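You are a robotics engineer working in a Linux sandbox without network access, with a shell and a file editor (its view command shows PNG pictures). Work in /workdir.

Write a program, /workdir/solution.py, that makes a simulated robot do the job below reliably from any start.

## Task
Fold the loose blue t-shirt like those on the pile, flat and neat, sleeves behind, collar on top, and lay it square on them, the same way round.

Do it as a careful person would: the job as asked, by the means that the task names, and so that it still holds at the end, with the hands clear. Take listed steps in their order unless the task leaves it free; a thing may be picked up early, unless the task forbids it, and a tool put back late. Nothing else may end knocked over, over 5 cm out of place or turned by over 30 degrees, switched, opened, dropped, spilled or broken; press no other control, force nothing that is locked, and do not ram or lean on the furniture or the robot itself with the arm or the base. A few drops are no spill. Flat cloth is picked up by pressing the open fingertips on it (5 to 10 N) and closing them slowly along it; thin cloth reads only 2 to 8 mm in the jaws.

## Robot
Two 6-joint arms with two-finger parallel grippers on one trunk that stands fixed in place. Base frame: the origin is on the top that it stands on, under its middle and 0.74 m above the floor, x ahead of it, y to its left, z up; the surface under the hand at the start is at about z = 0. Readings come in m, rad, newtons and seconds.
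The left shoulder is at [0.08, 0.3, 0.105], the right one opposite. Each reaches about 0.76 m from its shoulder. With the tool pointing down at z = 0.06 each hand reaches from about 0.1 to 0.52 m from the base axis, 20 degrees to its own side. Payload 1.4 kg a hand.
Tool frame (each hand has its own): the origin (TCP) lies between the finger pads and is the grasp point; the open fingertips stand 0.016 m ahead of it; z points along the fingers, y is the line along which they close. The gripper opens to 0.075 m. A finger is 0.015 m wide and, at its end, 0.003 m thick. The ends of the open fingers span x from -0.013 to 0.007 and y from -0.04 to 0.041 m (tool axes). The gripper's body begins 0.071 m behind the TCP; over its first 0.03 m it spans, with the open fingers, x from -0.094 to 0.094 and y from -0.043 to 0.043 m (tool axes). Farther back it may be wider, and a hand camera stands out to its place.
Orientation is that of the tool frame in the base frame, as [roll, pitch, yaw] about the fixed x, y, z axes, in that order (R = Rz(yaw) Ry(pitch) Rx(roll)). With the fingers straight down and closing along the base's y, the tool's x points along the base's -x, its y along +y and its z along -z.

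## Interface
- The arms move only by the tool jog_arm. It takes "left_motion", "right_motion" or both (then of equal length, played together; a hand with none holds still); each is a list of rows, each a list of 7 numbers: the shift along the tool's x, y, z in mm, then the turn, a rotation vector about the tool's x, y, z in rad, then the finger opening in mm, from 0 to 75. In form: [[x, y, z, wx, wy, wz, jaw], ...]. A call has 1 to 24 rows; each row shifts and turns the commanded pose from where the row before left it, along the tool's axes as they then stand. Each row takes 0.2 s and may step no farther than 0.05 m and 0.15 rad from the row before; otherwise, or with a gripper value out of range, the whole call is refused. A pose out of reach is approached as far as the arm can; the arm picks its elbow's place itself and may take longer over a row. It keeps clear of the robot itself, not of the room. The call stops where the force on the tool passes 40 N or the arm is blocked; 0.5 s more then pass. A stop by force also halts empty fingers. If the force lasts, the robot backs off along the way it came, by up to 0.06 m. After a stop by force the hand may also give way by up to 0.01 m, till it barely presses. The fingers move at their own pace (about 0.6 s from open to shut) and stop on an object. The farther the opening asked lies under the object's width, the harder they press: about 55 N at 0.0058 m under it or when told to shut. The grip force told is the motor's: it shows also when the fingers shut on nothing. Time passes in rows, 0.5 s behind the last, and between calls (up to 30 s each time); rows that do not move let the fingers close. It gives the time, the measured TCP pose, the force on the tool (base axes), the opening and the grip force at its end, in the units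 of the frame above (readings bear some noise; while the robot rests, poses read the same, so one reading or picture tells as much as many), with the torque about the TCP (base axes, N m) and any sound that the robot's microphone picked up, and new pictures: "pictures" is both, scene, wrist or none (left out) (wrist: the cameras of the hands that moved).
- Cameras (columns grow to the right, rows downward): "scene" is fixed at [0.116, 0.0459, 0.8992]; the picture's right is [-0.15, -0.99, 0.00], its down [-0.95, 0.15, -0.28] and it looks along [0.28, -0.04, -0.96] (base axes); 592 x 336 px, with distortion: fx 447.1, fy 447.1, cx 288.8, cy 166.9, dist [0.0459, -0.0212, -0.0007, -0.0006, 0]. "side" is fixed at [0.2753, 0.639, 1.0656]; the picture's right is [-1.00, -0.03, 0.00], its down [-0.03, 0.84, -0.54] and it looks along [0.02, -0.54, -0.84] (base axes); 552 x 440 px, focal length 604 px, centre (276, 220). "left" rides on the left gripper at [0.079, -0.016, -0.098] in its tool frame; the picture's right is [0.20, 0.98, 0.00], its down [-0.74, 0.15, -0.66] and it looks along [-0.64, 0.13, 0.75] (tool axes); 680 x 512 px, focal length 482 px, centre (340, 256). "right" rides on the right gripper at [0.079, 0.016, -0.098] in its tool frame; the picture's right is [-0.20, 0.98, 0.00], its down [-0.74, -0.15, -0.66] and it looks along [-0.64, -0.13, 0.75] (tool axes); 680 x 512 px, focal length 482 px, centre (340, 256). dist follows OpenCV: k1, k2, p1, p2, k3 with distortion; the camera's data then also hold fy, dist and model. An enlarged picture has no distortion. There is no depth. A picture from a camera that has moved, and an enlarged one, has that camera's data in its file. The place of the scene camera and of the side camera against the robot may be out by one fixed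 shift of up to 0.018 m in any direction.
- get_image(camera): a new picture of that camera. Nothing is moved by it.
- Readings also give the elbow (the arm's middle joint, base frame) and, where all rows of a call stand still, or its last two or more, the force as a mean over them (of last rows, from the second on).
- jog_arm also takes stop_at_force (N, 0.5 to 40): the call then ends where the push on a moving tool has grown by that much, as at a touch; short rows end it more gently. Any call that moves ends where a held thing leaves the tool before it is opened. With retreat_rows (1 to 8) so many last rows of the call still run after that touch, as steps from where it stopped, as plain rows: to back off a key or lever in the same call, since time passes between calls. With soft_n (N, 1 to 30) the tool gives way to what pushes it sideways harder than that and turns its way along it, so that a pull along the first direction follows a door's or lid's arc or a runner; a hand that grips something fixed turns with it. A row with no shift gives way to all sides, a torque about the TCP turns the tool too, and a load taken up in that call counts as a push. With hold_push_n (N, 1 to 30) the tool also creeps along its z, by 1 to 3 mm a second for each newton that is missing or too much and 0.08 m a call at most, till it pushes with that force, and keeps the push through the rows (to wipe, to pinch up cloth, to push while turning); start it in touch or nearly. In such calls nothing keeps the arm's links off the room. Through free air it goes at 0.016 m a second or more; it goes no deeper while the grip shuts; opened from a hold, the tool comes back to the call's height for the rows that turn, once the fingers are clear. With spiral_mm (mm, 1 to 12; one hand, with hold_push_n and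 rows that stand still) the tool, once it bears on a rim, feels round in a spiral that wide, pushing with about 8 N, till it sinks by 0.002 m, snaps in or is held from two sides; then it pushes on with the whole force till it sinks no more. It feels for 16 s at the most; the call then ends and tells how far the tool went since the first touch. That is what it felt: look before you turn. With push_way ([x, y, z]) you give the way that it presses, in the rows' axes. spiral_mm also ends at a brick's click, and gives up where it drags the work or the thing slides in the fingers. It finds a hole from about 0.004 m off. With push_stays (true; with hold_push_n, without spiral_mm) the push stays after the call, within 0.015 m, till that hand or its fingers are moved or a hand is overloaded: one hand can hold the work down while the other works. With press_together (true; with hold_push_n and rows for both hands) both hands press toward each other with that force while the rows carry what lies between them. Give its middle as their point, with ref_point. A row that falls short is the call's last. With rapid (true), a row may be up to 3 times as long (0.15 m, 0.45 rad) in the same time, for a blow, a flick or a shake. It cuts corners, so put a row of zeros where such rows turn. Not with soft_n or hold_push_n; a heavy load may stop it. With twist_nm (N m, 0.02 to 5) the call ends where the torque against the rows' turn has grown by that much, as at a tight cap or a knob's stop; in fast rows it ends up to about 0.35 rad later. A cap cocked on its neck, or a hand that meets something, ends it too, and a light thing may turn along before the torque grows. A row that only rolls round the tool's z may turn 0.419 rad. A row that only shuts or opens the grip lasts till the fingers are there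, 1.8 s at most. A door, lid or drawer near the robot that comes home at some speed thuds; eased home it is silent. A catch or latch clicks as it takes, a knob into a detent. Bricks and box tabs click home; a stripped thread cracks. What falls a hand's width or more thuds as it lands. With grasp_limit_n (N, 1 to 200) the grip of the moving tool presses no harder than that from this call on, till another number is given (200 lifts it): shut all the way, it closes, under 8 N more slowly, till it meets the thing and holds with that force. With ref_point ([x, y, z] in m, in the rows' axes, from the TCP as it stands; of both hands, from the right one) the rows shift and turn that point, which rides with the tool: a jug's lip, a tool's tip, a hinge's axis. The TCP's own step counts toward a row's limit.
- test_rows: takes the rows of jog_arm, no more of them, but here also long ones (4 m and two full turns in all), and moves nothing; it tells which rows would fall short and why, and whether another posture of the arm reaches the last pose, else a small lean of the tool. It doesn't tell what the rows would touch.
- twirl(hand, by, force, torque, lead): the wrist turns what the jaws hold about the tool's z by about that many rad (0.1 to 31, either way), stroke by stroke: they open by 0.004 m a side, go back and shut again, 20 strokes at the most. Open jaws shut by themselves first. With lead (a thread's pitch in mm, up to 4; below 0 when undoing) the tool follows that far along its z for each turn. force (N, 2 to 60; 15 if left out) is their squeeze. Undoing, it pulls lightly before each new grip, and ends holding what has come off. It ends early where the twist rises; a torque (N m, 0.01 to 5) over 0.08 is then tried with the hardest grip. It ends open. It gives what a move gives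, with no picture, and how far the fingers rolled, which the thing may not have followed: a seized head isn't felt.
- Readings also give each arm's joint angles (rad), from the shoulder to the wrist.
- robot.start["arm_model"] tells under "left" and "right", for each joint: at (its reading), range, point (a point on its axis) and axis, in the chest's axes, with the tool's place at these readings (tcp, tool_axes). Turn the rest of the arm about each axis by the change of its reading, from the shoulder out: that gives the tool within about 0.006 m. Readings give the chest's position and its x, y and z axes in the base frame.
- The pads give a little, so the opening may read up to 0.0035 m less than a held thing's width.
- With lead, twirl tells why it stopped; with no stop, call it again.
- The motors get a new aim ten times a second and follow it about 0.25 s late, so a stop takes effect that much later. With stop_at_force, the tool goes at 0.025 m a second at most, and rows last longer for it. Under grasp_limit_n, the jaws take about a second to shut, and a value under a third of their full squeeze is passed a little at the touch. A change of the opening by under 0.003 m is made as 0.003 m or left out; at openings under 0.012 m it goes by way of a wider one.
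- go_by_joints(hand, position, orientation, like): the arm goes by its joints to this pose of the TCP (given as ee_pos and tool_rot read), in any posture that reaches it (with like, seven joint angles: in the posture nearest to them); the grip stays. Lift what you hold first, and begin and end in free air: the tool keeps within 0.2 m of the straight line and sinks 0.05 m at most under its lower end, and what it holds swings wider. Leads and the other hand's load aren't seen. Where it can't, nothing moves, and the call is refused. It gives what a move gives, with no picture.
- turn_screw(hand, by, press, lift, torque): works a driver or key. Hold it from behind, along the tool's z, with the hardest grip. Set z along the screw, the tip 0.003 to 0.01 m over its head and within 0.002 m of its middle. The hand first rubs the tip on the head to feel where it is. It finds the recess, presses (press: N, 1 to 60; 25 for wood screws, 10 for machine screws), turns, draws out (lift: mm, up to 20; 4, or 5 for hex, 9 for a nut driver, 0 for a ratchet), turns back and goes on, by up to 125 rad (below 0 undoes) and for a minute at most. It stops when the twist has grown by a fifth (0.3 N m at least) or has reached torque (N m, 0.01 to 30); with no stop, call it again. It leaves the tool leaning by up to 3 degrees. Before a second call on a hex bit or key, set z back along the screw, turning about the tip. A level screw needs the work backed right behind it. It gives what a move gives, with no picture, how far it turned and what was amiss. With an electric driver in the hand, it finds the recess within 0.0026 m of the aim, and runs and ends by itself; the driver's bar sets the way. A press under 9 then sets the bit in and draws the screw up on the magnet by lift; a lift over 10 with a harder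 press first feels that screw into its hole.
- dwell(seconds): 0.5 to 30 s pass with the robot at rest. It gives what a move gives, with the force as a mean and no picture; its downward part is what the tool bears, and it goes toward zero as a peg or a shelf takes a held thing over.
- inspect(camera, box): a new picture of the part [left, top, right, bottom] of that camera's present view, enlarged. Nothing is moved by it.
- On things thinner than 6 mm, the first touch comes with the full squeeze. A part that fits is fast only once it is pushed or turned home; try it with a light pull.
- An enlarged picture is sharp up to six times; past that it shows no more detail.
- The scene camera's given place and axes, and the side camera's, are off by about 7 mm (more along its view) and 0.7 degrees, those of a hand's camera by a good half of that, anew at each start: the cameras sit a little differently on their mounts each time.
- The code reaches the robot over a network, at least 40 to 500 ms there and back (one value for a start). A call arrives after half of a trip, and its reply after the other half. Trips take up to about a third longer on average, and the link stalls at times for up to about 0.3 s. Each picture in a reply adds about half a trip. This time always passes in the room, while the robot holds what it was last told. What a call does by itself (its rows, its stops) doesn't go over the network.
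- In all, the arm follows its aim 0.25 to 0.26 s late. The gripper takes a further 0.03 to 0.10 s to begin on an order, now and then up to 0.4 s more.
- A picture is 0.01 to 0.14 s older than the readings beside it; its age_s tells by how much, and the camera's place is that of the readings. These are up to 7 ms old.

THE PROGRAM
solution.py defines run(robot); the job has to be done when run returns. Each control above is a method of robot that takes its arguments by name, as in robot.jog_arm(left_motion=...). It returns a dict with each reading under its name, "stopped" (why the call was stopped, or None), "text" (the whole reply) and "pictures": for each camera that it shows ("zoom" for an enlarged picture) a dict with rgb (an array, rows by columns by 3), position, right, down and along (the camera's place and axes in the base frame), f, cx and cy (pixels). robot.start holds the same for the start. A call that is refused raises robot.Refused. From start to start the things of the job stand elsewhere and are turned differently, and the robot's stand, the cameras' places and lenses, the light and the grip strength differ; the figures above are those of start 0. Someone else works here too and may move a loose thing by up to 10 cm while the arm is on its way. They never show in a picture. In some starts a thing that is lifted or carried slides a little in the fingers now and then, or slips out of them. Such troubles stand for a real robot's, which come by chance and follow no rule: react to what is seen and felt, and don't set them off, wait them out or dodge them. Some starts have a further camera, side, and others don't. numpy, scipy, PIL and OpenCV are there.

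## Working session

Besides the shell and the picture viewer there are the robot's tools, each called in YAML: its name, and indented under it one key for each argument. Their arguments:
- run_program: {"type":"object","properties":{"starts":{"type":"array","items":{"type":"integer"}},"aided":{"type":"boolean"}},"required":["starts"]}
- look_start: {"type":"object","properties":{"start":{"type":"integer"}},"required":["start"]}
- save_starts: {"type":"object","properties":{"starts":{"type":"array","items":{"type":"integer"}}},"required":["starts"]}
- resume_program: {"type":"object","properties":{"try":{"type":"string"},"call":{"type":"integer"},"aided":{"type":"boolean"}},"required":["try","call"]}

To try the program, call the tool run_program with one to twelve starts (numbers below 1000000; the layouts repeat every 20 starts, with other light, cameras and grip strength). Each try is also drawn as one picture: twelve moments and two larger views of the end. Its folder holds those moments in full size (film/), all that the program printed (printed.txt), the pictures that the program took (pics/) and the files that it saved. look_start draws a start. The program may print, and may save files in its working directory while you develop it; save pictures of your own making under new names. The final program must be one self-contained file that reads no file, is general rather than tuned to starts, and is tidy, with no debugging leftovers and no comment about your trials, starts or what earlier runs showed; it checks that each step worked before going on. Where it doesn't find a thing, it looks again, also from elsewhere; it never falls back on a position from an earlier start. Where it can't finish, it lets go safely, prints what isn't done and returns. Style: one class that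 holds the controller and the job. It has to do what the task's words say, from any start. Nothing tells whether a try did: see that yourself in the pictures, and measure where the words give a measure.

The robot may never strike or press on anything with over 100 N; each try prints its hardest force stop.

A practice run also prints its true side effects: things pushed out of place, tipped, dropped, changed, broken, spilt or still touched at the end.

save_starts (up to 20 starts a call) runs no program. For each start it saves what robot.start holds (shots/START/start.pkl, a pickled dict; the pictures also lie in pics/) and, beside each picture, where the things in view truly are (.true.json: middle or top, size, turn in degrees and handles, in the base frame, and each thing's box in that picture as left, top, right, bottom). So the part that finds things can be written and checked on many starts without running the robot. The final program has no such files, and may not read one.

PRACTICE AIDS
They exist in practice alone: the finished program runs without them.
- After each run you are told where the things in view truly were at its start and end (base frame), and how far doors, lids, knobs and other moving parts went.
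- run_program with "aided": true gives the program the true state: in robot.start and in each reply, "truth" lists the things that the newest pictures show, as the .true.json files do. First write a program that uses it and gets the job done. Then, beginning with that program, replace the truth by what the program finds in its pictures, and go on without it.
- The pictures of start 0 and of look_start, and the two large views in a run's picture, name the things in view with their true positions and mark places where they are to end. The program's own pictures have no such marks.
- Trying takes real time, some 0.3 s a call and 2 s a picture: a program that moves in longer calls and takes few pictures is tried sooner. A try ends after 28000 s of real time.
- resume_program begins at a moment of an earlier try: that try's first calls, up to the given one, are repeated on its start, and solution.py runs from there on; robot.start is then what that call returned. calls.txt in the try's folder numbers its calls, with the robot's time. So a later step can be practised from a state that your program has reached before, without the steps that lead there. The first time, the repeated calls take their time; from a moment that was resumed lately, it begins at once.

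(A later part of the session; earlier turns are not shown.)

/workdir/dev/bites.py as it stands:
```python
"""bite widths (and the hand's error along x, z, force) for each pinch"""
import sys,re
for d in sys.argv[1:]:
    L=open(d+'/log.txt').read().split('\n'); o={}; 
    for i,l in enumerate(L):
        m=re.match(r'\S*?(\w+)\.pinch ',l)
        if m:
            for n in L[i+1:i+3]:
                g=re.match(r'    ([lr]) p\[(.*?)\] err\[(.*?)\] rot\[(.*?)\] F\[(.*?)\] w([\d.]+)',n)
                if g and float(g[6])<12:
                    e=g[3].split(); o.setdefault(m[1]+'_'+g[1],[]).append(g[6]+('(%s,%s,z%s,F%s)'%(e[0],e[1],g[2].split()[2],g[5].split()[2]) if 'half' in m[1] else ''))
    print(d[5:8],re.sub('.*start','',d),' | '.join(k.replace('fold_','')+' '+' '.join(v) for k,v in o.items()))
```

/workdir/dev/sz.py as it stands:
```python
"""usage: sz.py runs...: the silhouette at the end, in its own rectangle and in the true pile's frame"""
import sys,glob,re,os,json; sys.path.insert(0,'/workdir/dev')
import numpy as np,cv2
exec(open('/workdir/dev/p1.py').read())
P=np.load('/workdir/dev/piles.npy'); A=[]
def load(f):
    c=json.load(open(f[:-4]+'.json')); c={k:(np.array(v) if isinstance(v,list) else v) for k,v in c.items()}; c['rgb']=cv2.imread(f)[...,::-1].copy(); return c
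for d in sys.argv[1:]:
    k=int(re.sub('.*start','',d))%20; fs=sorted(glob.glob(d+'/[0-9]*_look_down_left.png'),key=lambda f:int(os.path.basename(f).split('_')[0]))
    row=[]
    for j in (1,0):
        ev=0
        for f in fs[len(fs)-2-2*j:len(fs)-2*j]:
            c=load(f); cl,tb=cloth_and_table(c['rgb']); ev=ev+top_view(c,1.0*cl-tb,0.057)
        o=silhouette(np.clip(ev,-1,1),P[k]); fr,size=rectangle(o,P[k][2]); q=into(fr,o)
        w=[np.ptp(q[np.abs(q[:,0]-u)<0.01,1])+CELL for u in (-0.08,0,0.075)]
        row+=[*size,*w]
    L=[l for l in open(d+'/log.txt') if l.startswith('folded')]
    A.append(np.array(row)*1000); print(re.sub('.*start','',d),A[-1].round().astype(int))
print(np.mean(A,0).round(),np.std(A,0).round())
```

run_program:
  starts: [280,281,283,284,286,290,293,299,305,307,309,317]
  aided: true

```text
start 280: the program ran to its end; ended at 377 s after 184 calls; force stops 0; side effects: none; picture: runs/037_start280/film.png
truly, at the start (base frame, m): blue t-shirt middle [0.364, 0.051, 0.002], its own corners (two of the hem, then the upper outer ends) [[0.141, -0.126, 0.002], [0.125, 0.207, 0.002], [0.467, 0.309, 0.003], [0.491, -0.195, 0.003]], the middle of its top edge [0.567, 0.061, 0.002], 100% lying open; folded blue t-shirt middle [0.236, 0.496, 0.031], turned -62.0 degrees; folded blue t-shirt middle [0.239, 0.484, 0.01], turned -64.0 degrees
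truly, at the end (base frame, m): blue t-shirt middle [0.231, 0.49, 0.053], its own corners (two of the hem, then the upper outer ends) [[0.278, 0.582, 0.047], [0.346, 0.475, 0.047], [0.248, 0.536, 0.053], [0.239, 0.499, 0.046]], the middle of its top edge [0.318, 0.553, 0.047], 28% lying open; folded blue t-shirt middle [0.237, 0.496, 0.031], turned -62.0 degrees; folded blue t-shirt middle [0.239, 0.484, 0.01], turned -64.0 degrees

start 281: the program ran to its end; ended at 372 s after 184 calls; force stops 0; side effects: none; picture: runs/037_start281/film.png
truly, at the start (base frame, m): blue t-shirt middle [0.369, -0.043, 0.002], its own corners (two of the hem, then the upper outer ends) [[0.165, -0.242, 0.002], [0.115, 0.087, 0.002], [0.445, 0.224, 0.003], [0.52, -0.275, 0.003]], the middle of its top edge [0.57, -0.013, 0.002], 100% lying open; folded blue t-shirt middle [0.235, 0.492, 0.031], turned -84.0 degrees; folded blue t-shirt middle [0.237, 0.488, 0.01], turned -87.0 degrees
truly, at the end (base frame, m): blue t-shirt middle [0.224, 0.499, 0.054], its own corners (two of the hem, then the upper outer ends) [[0.305, 0.555, 0.048], [0.317, 0.444, 0.046], [0.268, 0.526, 0.059], [0.216, 0.542, 0.052]], the middle of its top edge [0.33, 0.517, 0.044], 25% lying open; folded blue t-shirt middle [0.235, 0.493, 0.031], turned -84.0 degrees; folded blue t-shirt middle [0.237, 0.488, 0.01], turned -86.0 degrees

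start 283: the program ran to its end; ended at 417 s after 190 calls; force stops 0; side effects: none; picture: runs/037_start283/film.png
truly, at the start (base frame, m): blue t-shirt middle [0.305, 0.012, 0.002], its own corners (two of the hem, then the upper outer ends) [[0.124, -0.209, 0.002], [0.038, 0.112, 0.002], [0.35, 0.285, 0.003], [0.481, -0.202, 0.003]], the middle of its top edge [0.501, 0.064, 0.002], 100% lying open; folded blue t-shirt middle [0.277, 0.518, 0.031], turned -85.0 degrees; folded blue t-shirt middle [0.279, 0.513, 0.01], turned -87.0 degrees
truly, at the end (base frame, m): blue t-shirt middle [0.28, 0.521, 0.053], its own corners (two of the hem, then the upper outer ends) [[0.358, 0.593, 0.048], [0.369, 0.458, 0.047], [0.315, 0.565, 0.057], [0.294, 0.559, 0.046]], the middle of its top edge [0.386, 0.536, 0.047], 28% lying open; folded blue t-shirt middle [0.277, 0.52, 0.031], turned -84.0 degrees; folded blue t-shirt middle [0.279, 0.513, 0.01], turned -87.0 degrees

start 284: the program ran to its end; ended at 461 s after 211 calls; force stops 0; side effects: none; picture: runs/037_start284/film.png
truly, at the start (base frame, m): blue t-shirt middle [0.329, -0.058, 0.002], its own corners (two of the hem, then the upper outer ends) [[0.153, -0.283, 0.002], [0.06, 0.037, 0.002], [0.369, 0.216, 0.003], [0.509, -0.269, 0.003]], the middle of its top edge [0.524, -0.002, 0.002], 100% lying open; folded blue t-shirt middle [0.317, 0.372, 0.031], turned -115.0 degrees; folded blue t-shirt middle [0.31, 0.37, 0.01], turned -118.0 degrees
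truly, at the end (base frame, m): blue t-shirt middle [0.314, 0.375, 0.053], its own corners (two of the hem, then the upper outer ends) [[0.423, 0.389, 0.048], [0.347, 0.271, 0.046], [0.342, 0.343, 0.046], [0.33, 0.39, 0.046]], the middle of its top edge [0.418, 0.34, 0.043], 27% lying open; folded blue t-shirt middle [0.317, 0.372, 0.031], turned -115.0 degrees; folded blue t-shirt middle [0.31, 0.37, 0.01], turned -118.0 degrees

start 286: the program ran to its end; ended at 434 s after 213 calls; force stops 0; side effects: none; picture: runs/037_start286/film.png
truly, at the start (base frame, m): blue t-shirt middle [0.337, -0.035, 0.002], its own corners (two of the hem, then the upper outer ends) [[0.08, -0.158, 0.002], [0.139, 0.17, 0.002], [0.495, 0.193, 0.003], [0.405, -0.304, 0.003]], the middle of its top edge [0.537, -0.071, 0.002], 100% lying open; folded blue t-shirt middle [0.297, 0.416, 0.031], turned -104.0 degrees; folded blue t-shirt middle [0.293, 0.407, 0.01], turned -107.0 degrees
truly, at the end (base frame, m): blue t-shirt middle [0.298, 0.419, 0.054], its own corners (two of the hem, then the upper outer ends) [[0.388, 0.471, 0.046], [0.345, 0.331, 0.047], [0.346, 0.443, 0.047], [0.3, 0.476, 0.053]], the middle of its top edge [0.408, 0.39, 0.042], 27% lying open; folded blue t-shirt middle [0.297, 0.419, 0.031], turned -103.0 degrees; folded blue t-shirt middle [0.293, 0.407, 0.01], turned -107.0 degrees

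start 290: the program ran to its end; ended at 401 s after 188 calls; force stops 0; side effects: none; picture: runs/037_start290/film.png
truly, at the start (base frame, m): blue t-shirt middle [0.496, 0.056, 0.002], its own corners (two of the hem, then the upper outer ends) [[0.292, -0.144, 0.002], [0.242, 0.186, 0.002], [0.57, 0.321, 0.002], [0.648, -0.176, 0.003]], the middle of its top edge [0.697, 0.087, 0.002], 100% lying open; folded blue t-shirt middle [0.27, 0.468, 0.031], turned -122.0 degrees; folded blue t-shirt middle [0.263, 0.466, 0.01], turned -125.0 degrees
truly, at the end (base frame, m): blue t-shirt middle [0.264, 0.475, 0.053], its own corners (two of the hem, then the upper outer ends) [[0.358, 0.482, 0.047], [0.304, 0.376, 0.046], [0.293, 0.457, 0.046], [0.286, 0.545, 0.051]], the middle of its top edge [0.366, 0.424, 0.043], 28% lying open; folded blue t-shirt middle [0.27, 0.468, 0.031], turned -122.0 degrees; folded blue t-shirt middle [0.263, 0.466, 0.01], turned -125.0 degrees

start 293: the program ran to its end; ended at 417 s after 195 calls; force stops 0; side effects: none; picture: runs/037_start293/film.png
truly, at the start (base frame, m): blue t-shirt middle [0.428, 0.038, 0.002], its own corners (two of the hem, then the upper outer ends) [[0.202, -0.136, 0.002], [0.191, 0.197, 0.002], [0.535, 0.294, 0.003], [0.551, -0.21, 0.003]], the middle of its top edge [0.631, 0.045, 0.002], 100% lying open; folded blue t-shirt middle [0.224, 0.483, 0.031], turned -89.0 degrees; folded blue t-shirt middle [0.223, 0.474, 0.01], turned -92.0 degrees
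truly, at the end (base frame, m): blue t-shirt middle [0.215, 0.489, 0.053], its own corners (two of the hem, then the upper outer ends) [[0.318, 0.538, 0.048], [0.299, 0.41, 0.047], [0.252, 0.519, 0.05], [0.207, 0.479, 0.047]], the middle of its top edge [0.323, 0.491, 0.05], 27% lying open; folded blue t-shirt middle [0.223, 0.488, 0.031], turned -88.0 degrees; folded blue t-shirt middle [0.223, 0.475, 0.01], turned -91.0 degrees

start 299: the program ran to its end; ended at 393 s after 190 calls; force stops 0; side effects: none; picture: runs/037_start299/film.png
truly, at the start (base frame, m): blue t-shirt middle [0.37, -0.066, 0.002], its own corners (two of the hem, then the upper outer ends) [[0.187, -0.285, 0.002], [0.104, 0.037, 0.002], [0.418, 0.207, 0.003], [0.544, -0.282, 0.003]], the middle of its top edge [0.566, -0.016, 0.002], 100% lying open; folded blue t-shirt middle [0.256, 0.432, 0.031], turned -91.0 degrees; folded blue t-shirt middle [0.255, 0.422, 0.01], turned -93.0 degrees
truly, at the end (base frame, m): blue t-shirt middle [0.247, 0.43, 0.053], its own corners (two of the hem, then the upper outer ends) [[0.334, 0.469, 0.047], [0.32, 0.35, 0.048], [0.299, 0.461, 0.06], [0.253, 0.413, 0.047]], the middle of its top edge [0.356, 0.437, 0.047], 26% lying open; folded blue t-shirt middle [0.256, 0.432, 0.031], turned -91.0 degrees; folded blue t-shirt middle [0.255, 0.422, 0.01], turned -93.0 degrees

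start 305: the program ran to its end; ended at 396 s after 191 calls; force stops 0; side effects: none; picture: runs/037_start305/film.png
truly, at the start (base frame, m): blue t-shirt middle [0.44, 0.081, 0.002], its own corners (two of the hem, then the upper outer ends) [[0.233, -0.115, 0.002], [0.188, 0.215, 0.002], [0.52, 0.346, 0.003], [0.588, -0.154, 0.003]], the middle of its top edge [0.641, 0.108, 0.002], 100% lying open; folded blue t-shirt middle [0.241, 0.469, 0.031], turned -74.0 degrees; folded blue t-shirt middle [0.243, 0.466, 0.01], turned -77.0 degrees
truly, at the end (base frame, m): blue t-shirt middle [0.231, 0.466, 0.053], its own corners (two of the hem, then the upper outer ends) [[0.305, 0.536, 0.047], [0.322, 0.417, 0.047], [0.275, 0.502, 0.056], [0.235, 0.5, 0.054]], the middle of its top edge [0.335, 0.501, 0.045], 27% lying open; folded blue t-shirt middle [0.24, 0.469, 0.031], turned -74.0 degrees; folded blue t-shirt middle [0.243, 0.466, 0.01], turned -77.0 degrees

start 307: the program ran to its end; ended at 406 s after 211 calls; force stops 0; side effects: none; picture: runs/037_start307/film.png
truly, at the start (base frame, m): blue t-shirt middle [0.378, 0.01, 0.002], its own corners (two of the hem, then the upper outer ends) [[0.202, -0.215, 0.002], [0.109, 0.105, 0.002], [0.418, 0.284, 0.003], [0.558, -0.201, 0.003]], the middle of its top edge [0.573, 0.066, 0.002], 100% lying open; folded blue t-shirt middle [0.24, 0.534, 0.031], turned -61.0 degrees; folded blue t-shirt middle [0.242, 0.523, 0.01], turned -64.0 degrees
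truly, at the end (base frame, m): blue t-shirt middle [0.235, 0.537, 0.052], its own corners (two of the hem, then the upper outer ends) [[0.281, 0.624, 0.05], [0.34, 0.502, 0.047], [0.261, 0.594, 0.054], [0.283, 0.529, 0.047]], the middle of its top edge [0.327, 0.6, 0.043], 29% lying open; folded blue t-shirt middle [0.239, 0.535, 0.031], turned -60.0 degrees; folded blue t-shirt middle [0.242, 0.523, 0.01], turned -64.0 degrees

start 309: the program ran to its end; ended at 380 s after 192 calls; force stops 0; side effects: none; picture: runs/037_start309/film.png
truly, at the start (base frame, m): blue t-shirt middle [0.356, -0.066, 0.002], its own corners (two of the hem, then the upper outer ends) [[0.113, -0.216, 0.002], [0.137, 0.116, 0.002], [0.488, 0.177, 0.003], [0.453, -0.326, 0.003]], the middle of its top edge [0.558, -0.081, 0.002], 100% lying open; folded blue t-shirt middle [0.313, 0.448, 0.031], turned -87.0 degrees; folded blue t-shirt middle [0.313, 0.441, 0.01], turned -90.0 degrees
truly, at the end (base frame, m): blue t-shirt middle [0.312, 0.449, 0.052], its own corners (two of the hem, then the upper outer ends) [[0.4, 0.501, 0.048], [0.397, 0.382, 0.047], [0.357, 0.485, 0.054], [0.342, 0.418, 0.047]], the middle of its top edge [0.419, 0.465, 0.048], 28% lying open; folded blue t-shirt middle [0.312, 0.449, 0.031], turned -87.0 degrees; folded blue t-shirt middle [0.313, 0.441, 0.01], turned -90.0 degrees

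start 317: the program ran to its end; ended at 449 s after 197 calls; force stops 0; side effects: none; picture: runs/037_start317/film.png
truly, at the start (base frame, m): blue t-shirt middle [0.463, 0.008, 0.002], its own corners (two of the hem, then the upper outer ends) [[0.216, -0.135, 0.002], [0.249, 0.197, 0.002], [0.602, 0.248, 0.003], [0.553, -0.254, 0.003]], the middle of its top edge [0.665, -0.011, 0.002], 100% lying open; folded blue t-shirt middle [0.28, 0.474, 0.031], turned -92.0 degrees; folded blue t-shirt middle [0.279, 0.463, 0.01], turned -94.0 degrees
truly, at the end (base frame, m): blue t-shirt middle [0.273, 0.476, 0.053], its own corners (two of the hem, then the upper outer ends) [[0.359, 0.537, 0.047], [0.352, 0.394, 0.047], [0.291, 0.444, 0.046], [0.29, 0.504, 0.046]], the middle of its top edge [0.384, 0.48, 0.043], 28% lying open; folded blue t-shirt middle [0.28, 0.475, 0.031], turned -92.0 degrees; folded blue t-shirt middle [0.279, 0.463, 0.01], turned -94.0 degrees
```

```bash
cd /workdir; R=$(ls -d runs/037_*); for d in $R; do python3 dev/ev.py $d 2>/dev/null | grep -v nan | tail -1 | cut -c1-90; done; python3 dev/sz.py $R | tail -1; python3 dev/wd.py $R | tail -2; python3 dev/stage.py $R | tail -5; grep "^STOP\|Not done\|strayed" $(for d in $R; do echo $d/log.txt; done) | cut -c10-110; python3 dev/bites.py $R | sed 's/lay_flap_l.*| take_shoulders_l/sh/'; python3 dev/last.py /tmp/a.png 4 $R
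```

```text
280 u -105..96 neck 98,12 hem 77 86 v -96..104 mid 1 4 rot 0.07 top 0.072 low 45 pile move
281 u -107..90 neck 97,14 hem 76 76 v -78..97 mid -1 10 rot 0.02 top 0.073 low 45 pile mov
283 u -97..106 neck 110,5 hem 88 85 v -92..99 mid 11 4 rot 0.02 top 0.074 low 46 pile move
284 u -105..104 neck 105,14 hem 89 70 v -88..95 mid 5 3 rot 0.02 top 0.071 low 44 pile mov
286 u -98..108 neck 115,-3 hem 77 67 v -94..92 mid 13 -1 rot -0.01 top 0.076 low 50 pile m
290 u -114..106 neck 105,14 hem 67 78 v -86..97 mid -0 5 rot 0.06 top 0.075 low 48 pile mo
293 u -113..95 neck 100,-0 hem 97 73 v -103..94 mid -2 -5 rot -0.06 top 0.075 low 47 pile 
299 u -115..91 neck 100,7 hem 77 65 v -86..86 mid -3 -0 rot -0.02 top 0.077 low 51 pile mo
305 u -113..92 neck 100,5 hem 81 64 v -85..91 mid -2 3 rot -0.00 top 0.07 low 47 pile move
307 u -99..105 neck 109,12 hem 81 71 v -88..109 mid 9 10 rot 0.03 top 0.071 low 51 pile mo
309 u -100..102 neck 108,10 hem 91 81 v -95..107 mid 8 6 rot 0.04 top 0.07 low 48 pile mov
317 u -107..96 neck 104,9 hem 77 75 v -92..95 mid 3 2 rot -0.00 top 0.074 low 53 pile move
[216. 195. 180. 191. 193. 220. 197. 179. 192. 196.] [4. 6. 7. 6. 7. 3. 7. 6. 6. 7.]
     L [83. 86. 84. 88. 94.] R [68. 87. 88. 90. 94.] half [178. 182. 186.] end [178. 191. 196.]
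     L [9. 3. 3. 2. 2.] R [32.  3.  2.  1.  2.] half [6. 6. 5.] end [6. 6. 8.]
neck v, top w, low w, neck-low, neck-hem, hem skew, hem v, fold skew, z
sides [ -2. 182. 165. 422. 412.  17.   3.   9.  29.] [ 2.  2. 10.  2.  3.  8.  2.  4.  3.]
half [ -2. 169. 170. 198.  16.  14.  -2.   0.  48.] [ 4.  7.  6. 18. 16.  7.  4.  5.  9.]
staged [ -4. 174. 169. 204.  22.  11.   0.  -3.  42.] [4. 9. 5. 4. 6. 7. 4. 5. 4.]
laid [  7. 178. 170. 198.  20.   5.  -9.  10.  82.] [ 5. 12.  6.  3.  6.  7.  4.  8.  3.]
037 280 sh 2.2 | take_shoulders_r 2.5 | drag_l 6.8
037 281 sh 6.9 | take_shoulders_r 3.6 | drag_l 6.6
037 283 sh 5.5 | take_shoulders_r 4.9 | drag_l 6.4
037 284 sh 4.3 | take_shoulders_r 2.3 | drag_l 7.4 | tug_l 7.0
037 286 sh 4.8 | take_shoulders_r 5.0 | drag_l 6.5 | tug_l 6.3 8.0
037 290 sh 3.6 | take_shoulders_r 2.9 | drag_l 7.2
037 293 sh 4.2 | take_shoulders_r 2.1 | drag_l 8.6 | tug_l 7.3
037 299 sh 2.7 | take_shoulders_r 0.0 2.7 | drag_l 6.1
037 305 sh 3.8 | take_shoulders_r 2.3 | drag_l 7.2 | tug_l 9.3
037 307 sh 2.9 | take_shoulders_r 3.5 | drag_l 8.5 | tug_l 7.6
037 309 sh 2.9 | take_shoulders_r 2.6 | drag_l 6.7
037 317 sh 6.3 | take_shoulders_r 2.6 | drag_l 7.9 | tug_l 6.9
```

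View /tmp/a.png

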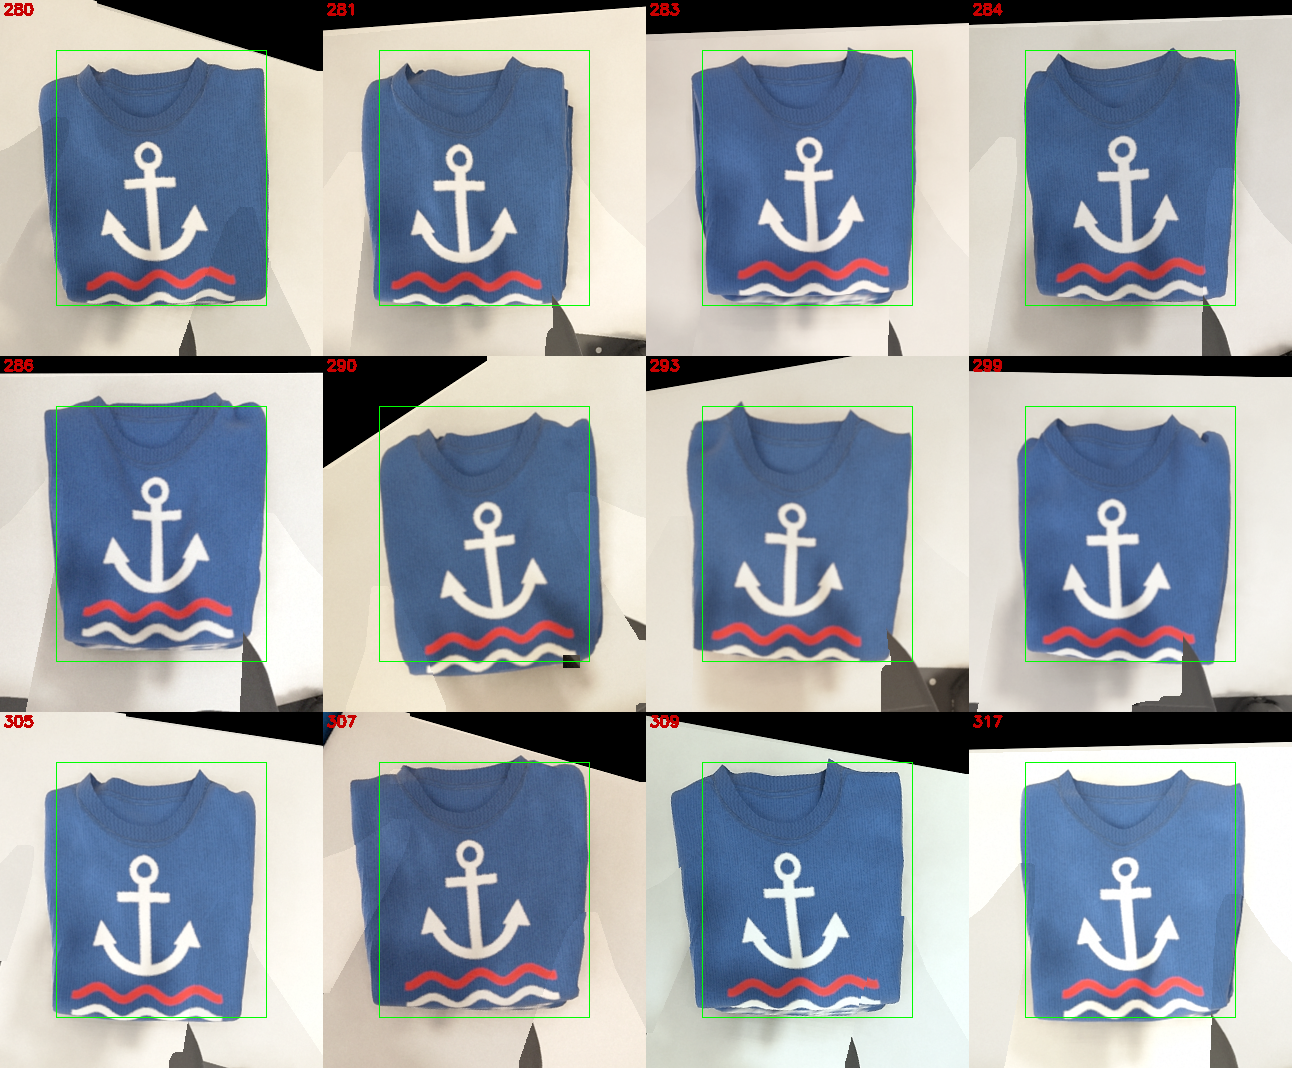

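```bash
cd /workdir; python3 dev/stage.py runs/037_* | head -12 | cut -c1-185; python3 dev/sz.py runs/037_* | head -12
```

```text
280 |    0 w 184 172 |   -2 w 172 177 L 198 hem  11   1   3 sk   6 z 47 |   -1 w 185 174 L 198 hem  13  -4   9 sk  -1 z 40 |    6 w 196 176 L 194 hem  12  -1  -9 sk  21 z 85
281 |   -0 w 183 159 |   -2 w 164 164 L 205 hem  19   8  -3 sk  -3 z 45 |   -1 w 174 166 L 205 hem  21   4   2 sk -12 z 40 |    6 w 169 166 L 200 hem  18  -0  -9 sk   4 z 80
283 |   -1 w 181 170 |   -3 w 181 176 L 201 hem  18  20   1 sk   0 z 41 |   -9 w 190 176 L 200 hem  16  17   4 sk  -1 z 41 |   -1 w 188 178 L 195 hem  15   6  -5 sk  12 z 84
284 |   -8 w 180 163 |    6 w 171 164 L 203 hem  23  23  -5 sk   3 z 42 |    4 w 175 165 L 203 hem  23  22  -5 sk   2 z 38 |   14 w 170 165 L 197 hem  18  19 -12 sk   9 z 83
286 |   -1 w 183 152 |   -4 w 173 165 L 139 hem -34   6   5 sk -10 z 76 |   -1 w 165 164 L 210 hem  36   6   6 sk  -8 z 40 |    2 w 172 166 L 202 hem  32   2  -3 sk   4 z 80
290 |   -0 w 183 177 |   -3 w 168 163 L 212 hem  30  10  -7 sk  -7 z 40 |   -5 w 171 163 L 209 hem  29   6  -3 sk  -9 z 39 |    8 w 177 164 L 203 hem  30  -4  -3 sk  -4 z 81
293 |   -3 w 178 168 |    1 w 162 174 L 203 hem  18  16  -5 sk   0 z 48 |  -12 w 179 171 L 200 hem  13  12  -0 sk   3 z 51 |    4 w 189 173 L 196 hem  10  10  -9 sk  12 z 80
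299 |   -2 w 179 151 |    5 w 163 164 L 206 hem  23  13   1 sk  -2 z 49 |   -0 w 157 162 L 208 hem  23  13  -2 sk  -1 z 44 |   20 w 152 166 L 193 hem  19  -2  -7 sk  15 z 84
305 |   -2 w 180 152 |   -5 w 157 165 L 206 hem  22  11   1 sk   3 z 51 |   -5 w 165 164 L 206 hem  22   9   3 sk  -3 z 44 |    7 w 176 165 L 202 hem  22   7  -7 sk  14 z 80
307 |   -0 w 184 177 |   -1 w 177 175 L 200 hem  20  21  -2 sk   4 z 37 |   -5 w 176 173 L 205 hem  24  21  -4 sk   3 z 37 |    3 w 182 177 L 197 hem  28   9 -16 sk  19 z 89
309 |   -1 w 181 167 |  -11 w 166 178 L 201 hem  15  21  -8 sk   9 z 49 |   -6 w 173 177 L 202 hem  16  14  -4 sk  -2 z 46 |    5 w 196 176 L 198 hem  17  13 -17 sk  15 z 82
317 |   -1 w 182 178 |   -6 w 175 172 L 205 hem  23  16  -7 sk  -3 z 46 |   -9 w 181 171 L 205 hem  22  12  -5 sk  -4 z 45 |    9 w 172 175 L 197 hem  18  -2  -5 sk  -6 z 81
280 [214 203 188 197 202 218 202 189 199 202]
281 [214 187 173 185 185 216 188 173 185 182]
283 [217 197 186 195 196 218 200 183 197 199]
284 [221 189 176 185 188 222 192 172 185 191]
286 [225 195 173 189 193 227 198 172 190 198]
290 [217 194 185 192 191 221 194 184 191 193]
293 [215 194 175 187 194 220 198 179 190 196]
299 [211 189 173 186 185 217 190 172 187 188]
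305 [215 185 172 181 181 219 188 171 185 188]
307 [215 203 190 199 202 221 210 188 203 209]
309 [216 205 187 198 205 218 204 184 196 204]
317 [215 196 182 193 195 218 199 180 194 198]
```

```bash
cd /workdir; d=runs/037_start286; grep -n -A22 "lay_over.carry" $d/log.txt | head -48 | cut -c1-130; ls $d | grep "png" | tr '\n' ' '; python3 - <<'E'
import cv2,glob,numpy as np,os
d='/workdir/runs/037_start286'
fs=sorted(glob.glob(d+'/[0-9]*.png'),key=lambda f:int(os.path.basename(f).split('_')[0])); i=[k for k,f in enumerate(fs) if 'half' in f][0]
sel=[fs[i-2],fs[i]]+[f for f in fs[i+1:] if 'look' in f][2::2][:4]
ims=[]
for f in sel:
    m=cv2.resize(cv2.imread(f),(453,341),interpolation=cv2.INTER_AREA); m=(255*(m/255.)**0.7).astype(np.uint8); cv2.putText(m,os.path.basename(f),(3,14),0,0.5,(0,0,200),2); ims.append(m)
cv2.imwrite('/tmp/b.png',np.vstack([np.hstack(ims[:3]),np.hstack(ims[3:6])]))
E
```

```text
134:fold_half.lay_over.carry rt444 t148.4 
135-    l p[581  -2  51] err[ 2 -3 13] rot[-1 -2  0] F[-1 -1  2] w3.4
136-    r p[ 560 -151   39] err[-4  0  1] rot[0 1 0] F[-2  1  1] w2.5
137:fold_half.lay_over.carry rt489 t153.6 
138-    l p[224  60  53] err[0 2 1] rot[0 0 1] F[ 0 -1  2] w3.4
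139-    r p[203 -95  51] err[-1 -2 -1] rot[-1  0  0] F[0 1 2] w2.5
140-fold_half.lay_over.let_go rt534 t160.7 
141-    l p[208  58 114] err[ 3 -2  1] rot[ 0 -1  0] F[ 1  1 -3] w30.4
142-    r p[186 -89 115] err[1 2 3] rot[ 1 -1 -1] F[ 1 -1 -3] w29.6
143-fold_half.park.go rt542 t164.2 
144-    r p[ 300 -300  130] err[0 0 0] rot[0 0 0] F[-4  1 -3] w75.0
145-see_folded.look_down.go rt547 t170.8 
146-    l p[283  -6 254] err[-2 -1  1] rot[ 0 -1 -1] F[-6  2 -4] w0.0
147-see_folded.look_down.go rt549 t172.4 
148-    l p[284  -6 255] err[-1 -1  2] rot[0 0 0] F[-5  2 -4] w75.0
149-folded [ 0.275 -0.024  3.032] [0.203 0.195]
150-half {'name': 'blue t-shirt', 'centre': [0.274, -0.028, 0.018], 'corners': [[0.376, 0.043, 0.02], [0.202, 0.073, 0.047], [0.17
151-see_folded.look_down.go rt553 t176.9 
152-    l p[243 468 253] err[-1 -3 -1] rot[0 0 0] F[2 2 3] w0.0
153-see_folded.look_down.go rt555 t178.6 
154-    l p[242 466 253] err[-2 -4  0] rot[0 0 0] F[2 1 2] w75.0
155-see_folded.look_down.go rt556 t180.1 
156-    l p[276 422 252] err[-2 -4 -1] rot[ 0  0 -1] F[-1 -2 -4] w0.0
157-see_folded.look_down.go rt558 t181.7 
158-    l p[277 422 252] err[-1 -4 -1] rot[ 0  0 -1] F[-1 -3 -4] w75.0
159-folded [ 0.303  0.418 -0.25 ] [0.224 0.19 ]
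00_find_shirt_scene.png 01_undisturbed_scene.png 02_find_shirt_scene.png 03_undisturbed_scene.png 04_find_shirt_scene.png 05_calibrate_scene.png 06_calibrate_left.png 07_calibrate_left.png 08_calibrate_left.png 09_calibrate_right.png 10_calibrate_right.png 11_calibrate_right.png 12_undisturbed_scene.png 13_find_shirt_scene.png 14_undisturbed_scene.png 15_find_shirt_scene.png 16_undisturbed_scene.png 17_find_shirt_scene.png 18_find_shirt_scene.png 19_undisturbed_scene.png 20_find_shirt_scene.png 21_undisturbed_scene.png 22_find_shirt_scene.png 23_sides.png 24_find_shirt_scene.png 25_undisturbed_scene.png 26_find_hem_scene.png 27_look_down_left.png 28_look_down_left.png 29_half.png 30_look_down_left.png 31_look_down_left.png 32_look_down_left.png 33_look_down_left.png 34_look_down_left.png 35_look_down_left.png 36_look_down_left.png 37_look_down_left.png 38_look_down_left.png 39_look_down_left.png 40_staged.png 41_look_down_left.png 42_look_down_left.png 43_look_down_left.png 44_look_down_left.png 45_look_down_left.png 46_look_down_left.png 47_look_down_left.png 48_look_down_left.png film.png 
```

View /tmp/b.png

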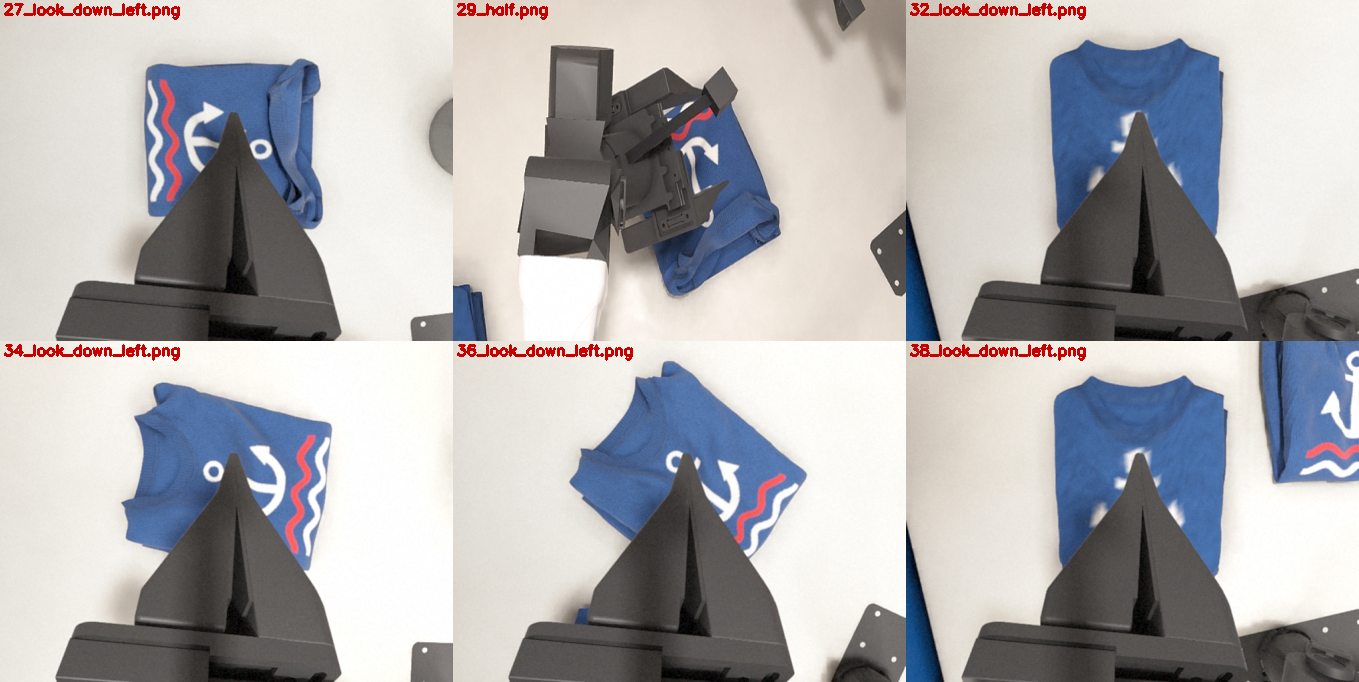

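```bash
cd /workdir; cat dev/e27.py | head -40; ls dev/*.pkl runs/037_start286/*.pkl 2>/dev/null; grep -n " 15[0-9]\.\| 16[0-9]\.\| 17[0-2]\." runs/037_start286/calls.txt; for d in runs/02[789]_* runs/03*; do grep -h "^folded" $d/log.txt 2>/dev/null | head -1 | sed 's/.*\] \[//;s/ .*//' ; done | sort | uniq -c | tr '\n' ' '; for d in runs/02[5789]_* runs/03*; do grep -h "^half" $d/log.txt 2>/dev/null | sed "s/.*top_z': //;s/,.*//"; done | sort | uniq -c | tr '\n' ' '
```

```text
def start(robot,k):
    if 'arm_model' not in robot.start: robot.start['arm_model']=pickle.load(open('/workdir/shots/%d/start.pkl'%k,'rb'))['arm_model']
    b=Lab(robot)
    for h in HANDS: b.anchor(h)
    return b,np.load('/workdir/dev/piles.npy')[k]
def views(b,pile,name):
    c=np.array([pile[0],pile[1],0.06])
    b.go({'left':(np.array([0.12,0.55,0.26]),tool(1.4,0.3,1.4),75)})
    v=b.robot.get_image(camera='right')['pictures']['right']; uv=project(v,c[None])[0]
    r=b.robot.inspect(camera='right',box=[int(max(0,uv[0]-230)),int(max(0,uv[1]-110)),int(min(680,uv[0]+230)),int(min(512,uv[1]+110))]); cv2.imwrite('ob_%s.png'%name,r['pictures']['zoom']['rgb'][::-1,::-1,::-1])
    b.truth=r['truth']; print(name,b.shirt())
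def trial(robot):
    b,pile=start(robot,8)
    c=np.array([pile[0],pile[1],0.0]); a=np.arctan2(c[1]+0.25,c[0]-0.2); b.go({'right':(c-0.33*heading(a)+0.13*UP,tool(a,0.62,a),75)})
    views(b,pile,'0')
    def pat(u,v,yaw,push=8,jaw=75):
        s=(place(pile,u,v,PILE_TOP+0.008),tool(pile[2]+yaw),jaw); b.hover({'left':s},0.055); b.press({'left':s},push); b.rise(['left'],0.055)
    for v in (0.045,0.015,-0.015,-0.045): pat(-0.092,v,0,5)
    for v in (0.075,-0.075):
        for u in (-0.04,-0.005,0.03,0.055): pat(u,v,1.57*np.sign(v),5)
    views(b,pile,'1')
    for u in (0.05,0.08,-0.04,0): pat(u,0,0,5,50)
    views(b,pile,'2')
    b.look_down(pile)
79:79 153.6 s jog_arm
80:80 160.7 s jog_arm
81:81 164.2 s jog_arm
82:82 169.8 s jog_arm
83:83 170.8 s jog_arm
84:84 171.0 s get_image
85:85 172.4 s jog_arm
86:86 172.6 s get_image
      1 0.203       1 0.209       1 0.215       2 0.216       4 0.218       5 0.219       1 0.22       2 0.221       1 0.222       8 0.223       6 0.224       9 0.225      11 0.226       8 0.227       6 0.228      10 0.229       5 0.23       6 0.231       3 0.232       3 0.233       2 0.234       2 0.037       3 0.038       3 0.039       6 0.04       9 0.041       9 0.042       8 0.043      12 0.044       2 0.045       6 0.046      14 0.047       5 0.048       4 0.049       4 0.05       3 0.051       1 0.052       1 0.055       1 0.056       1 0.07       1 0.076 
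```

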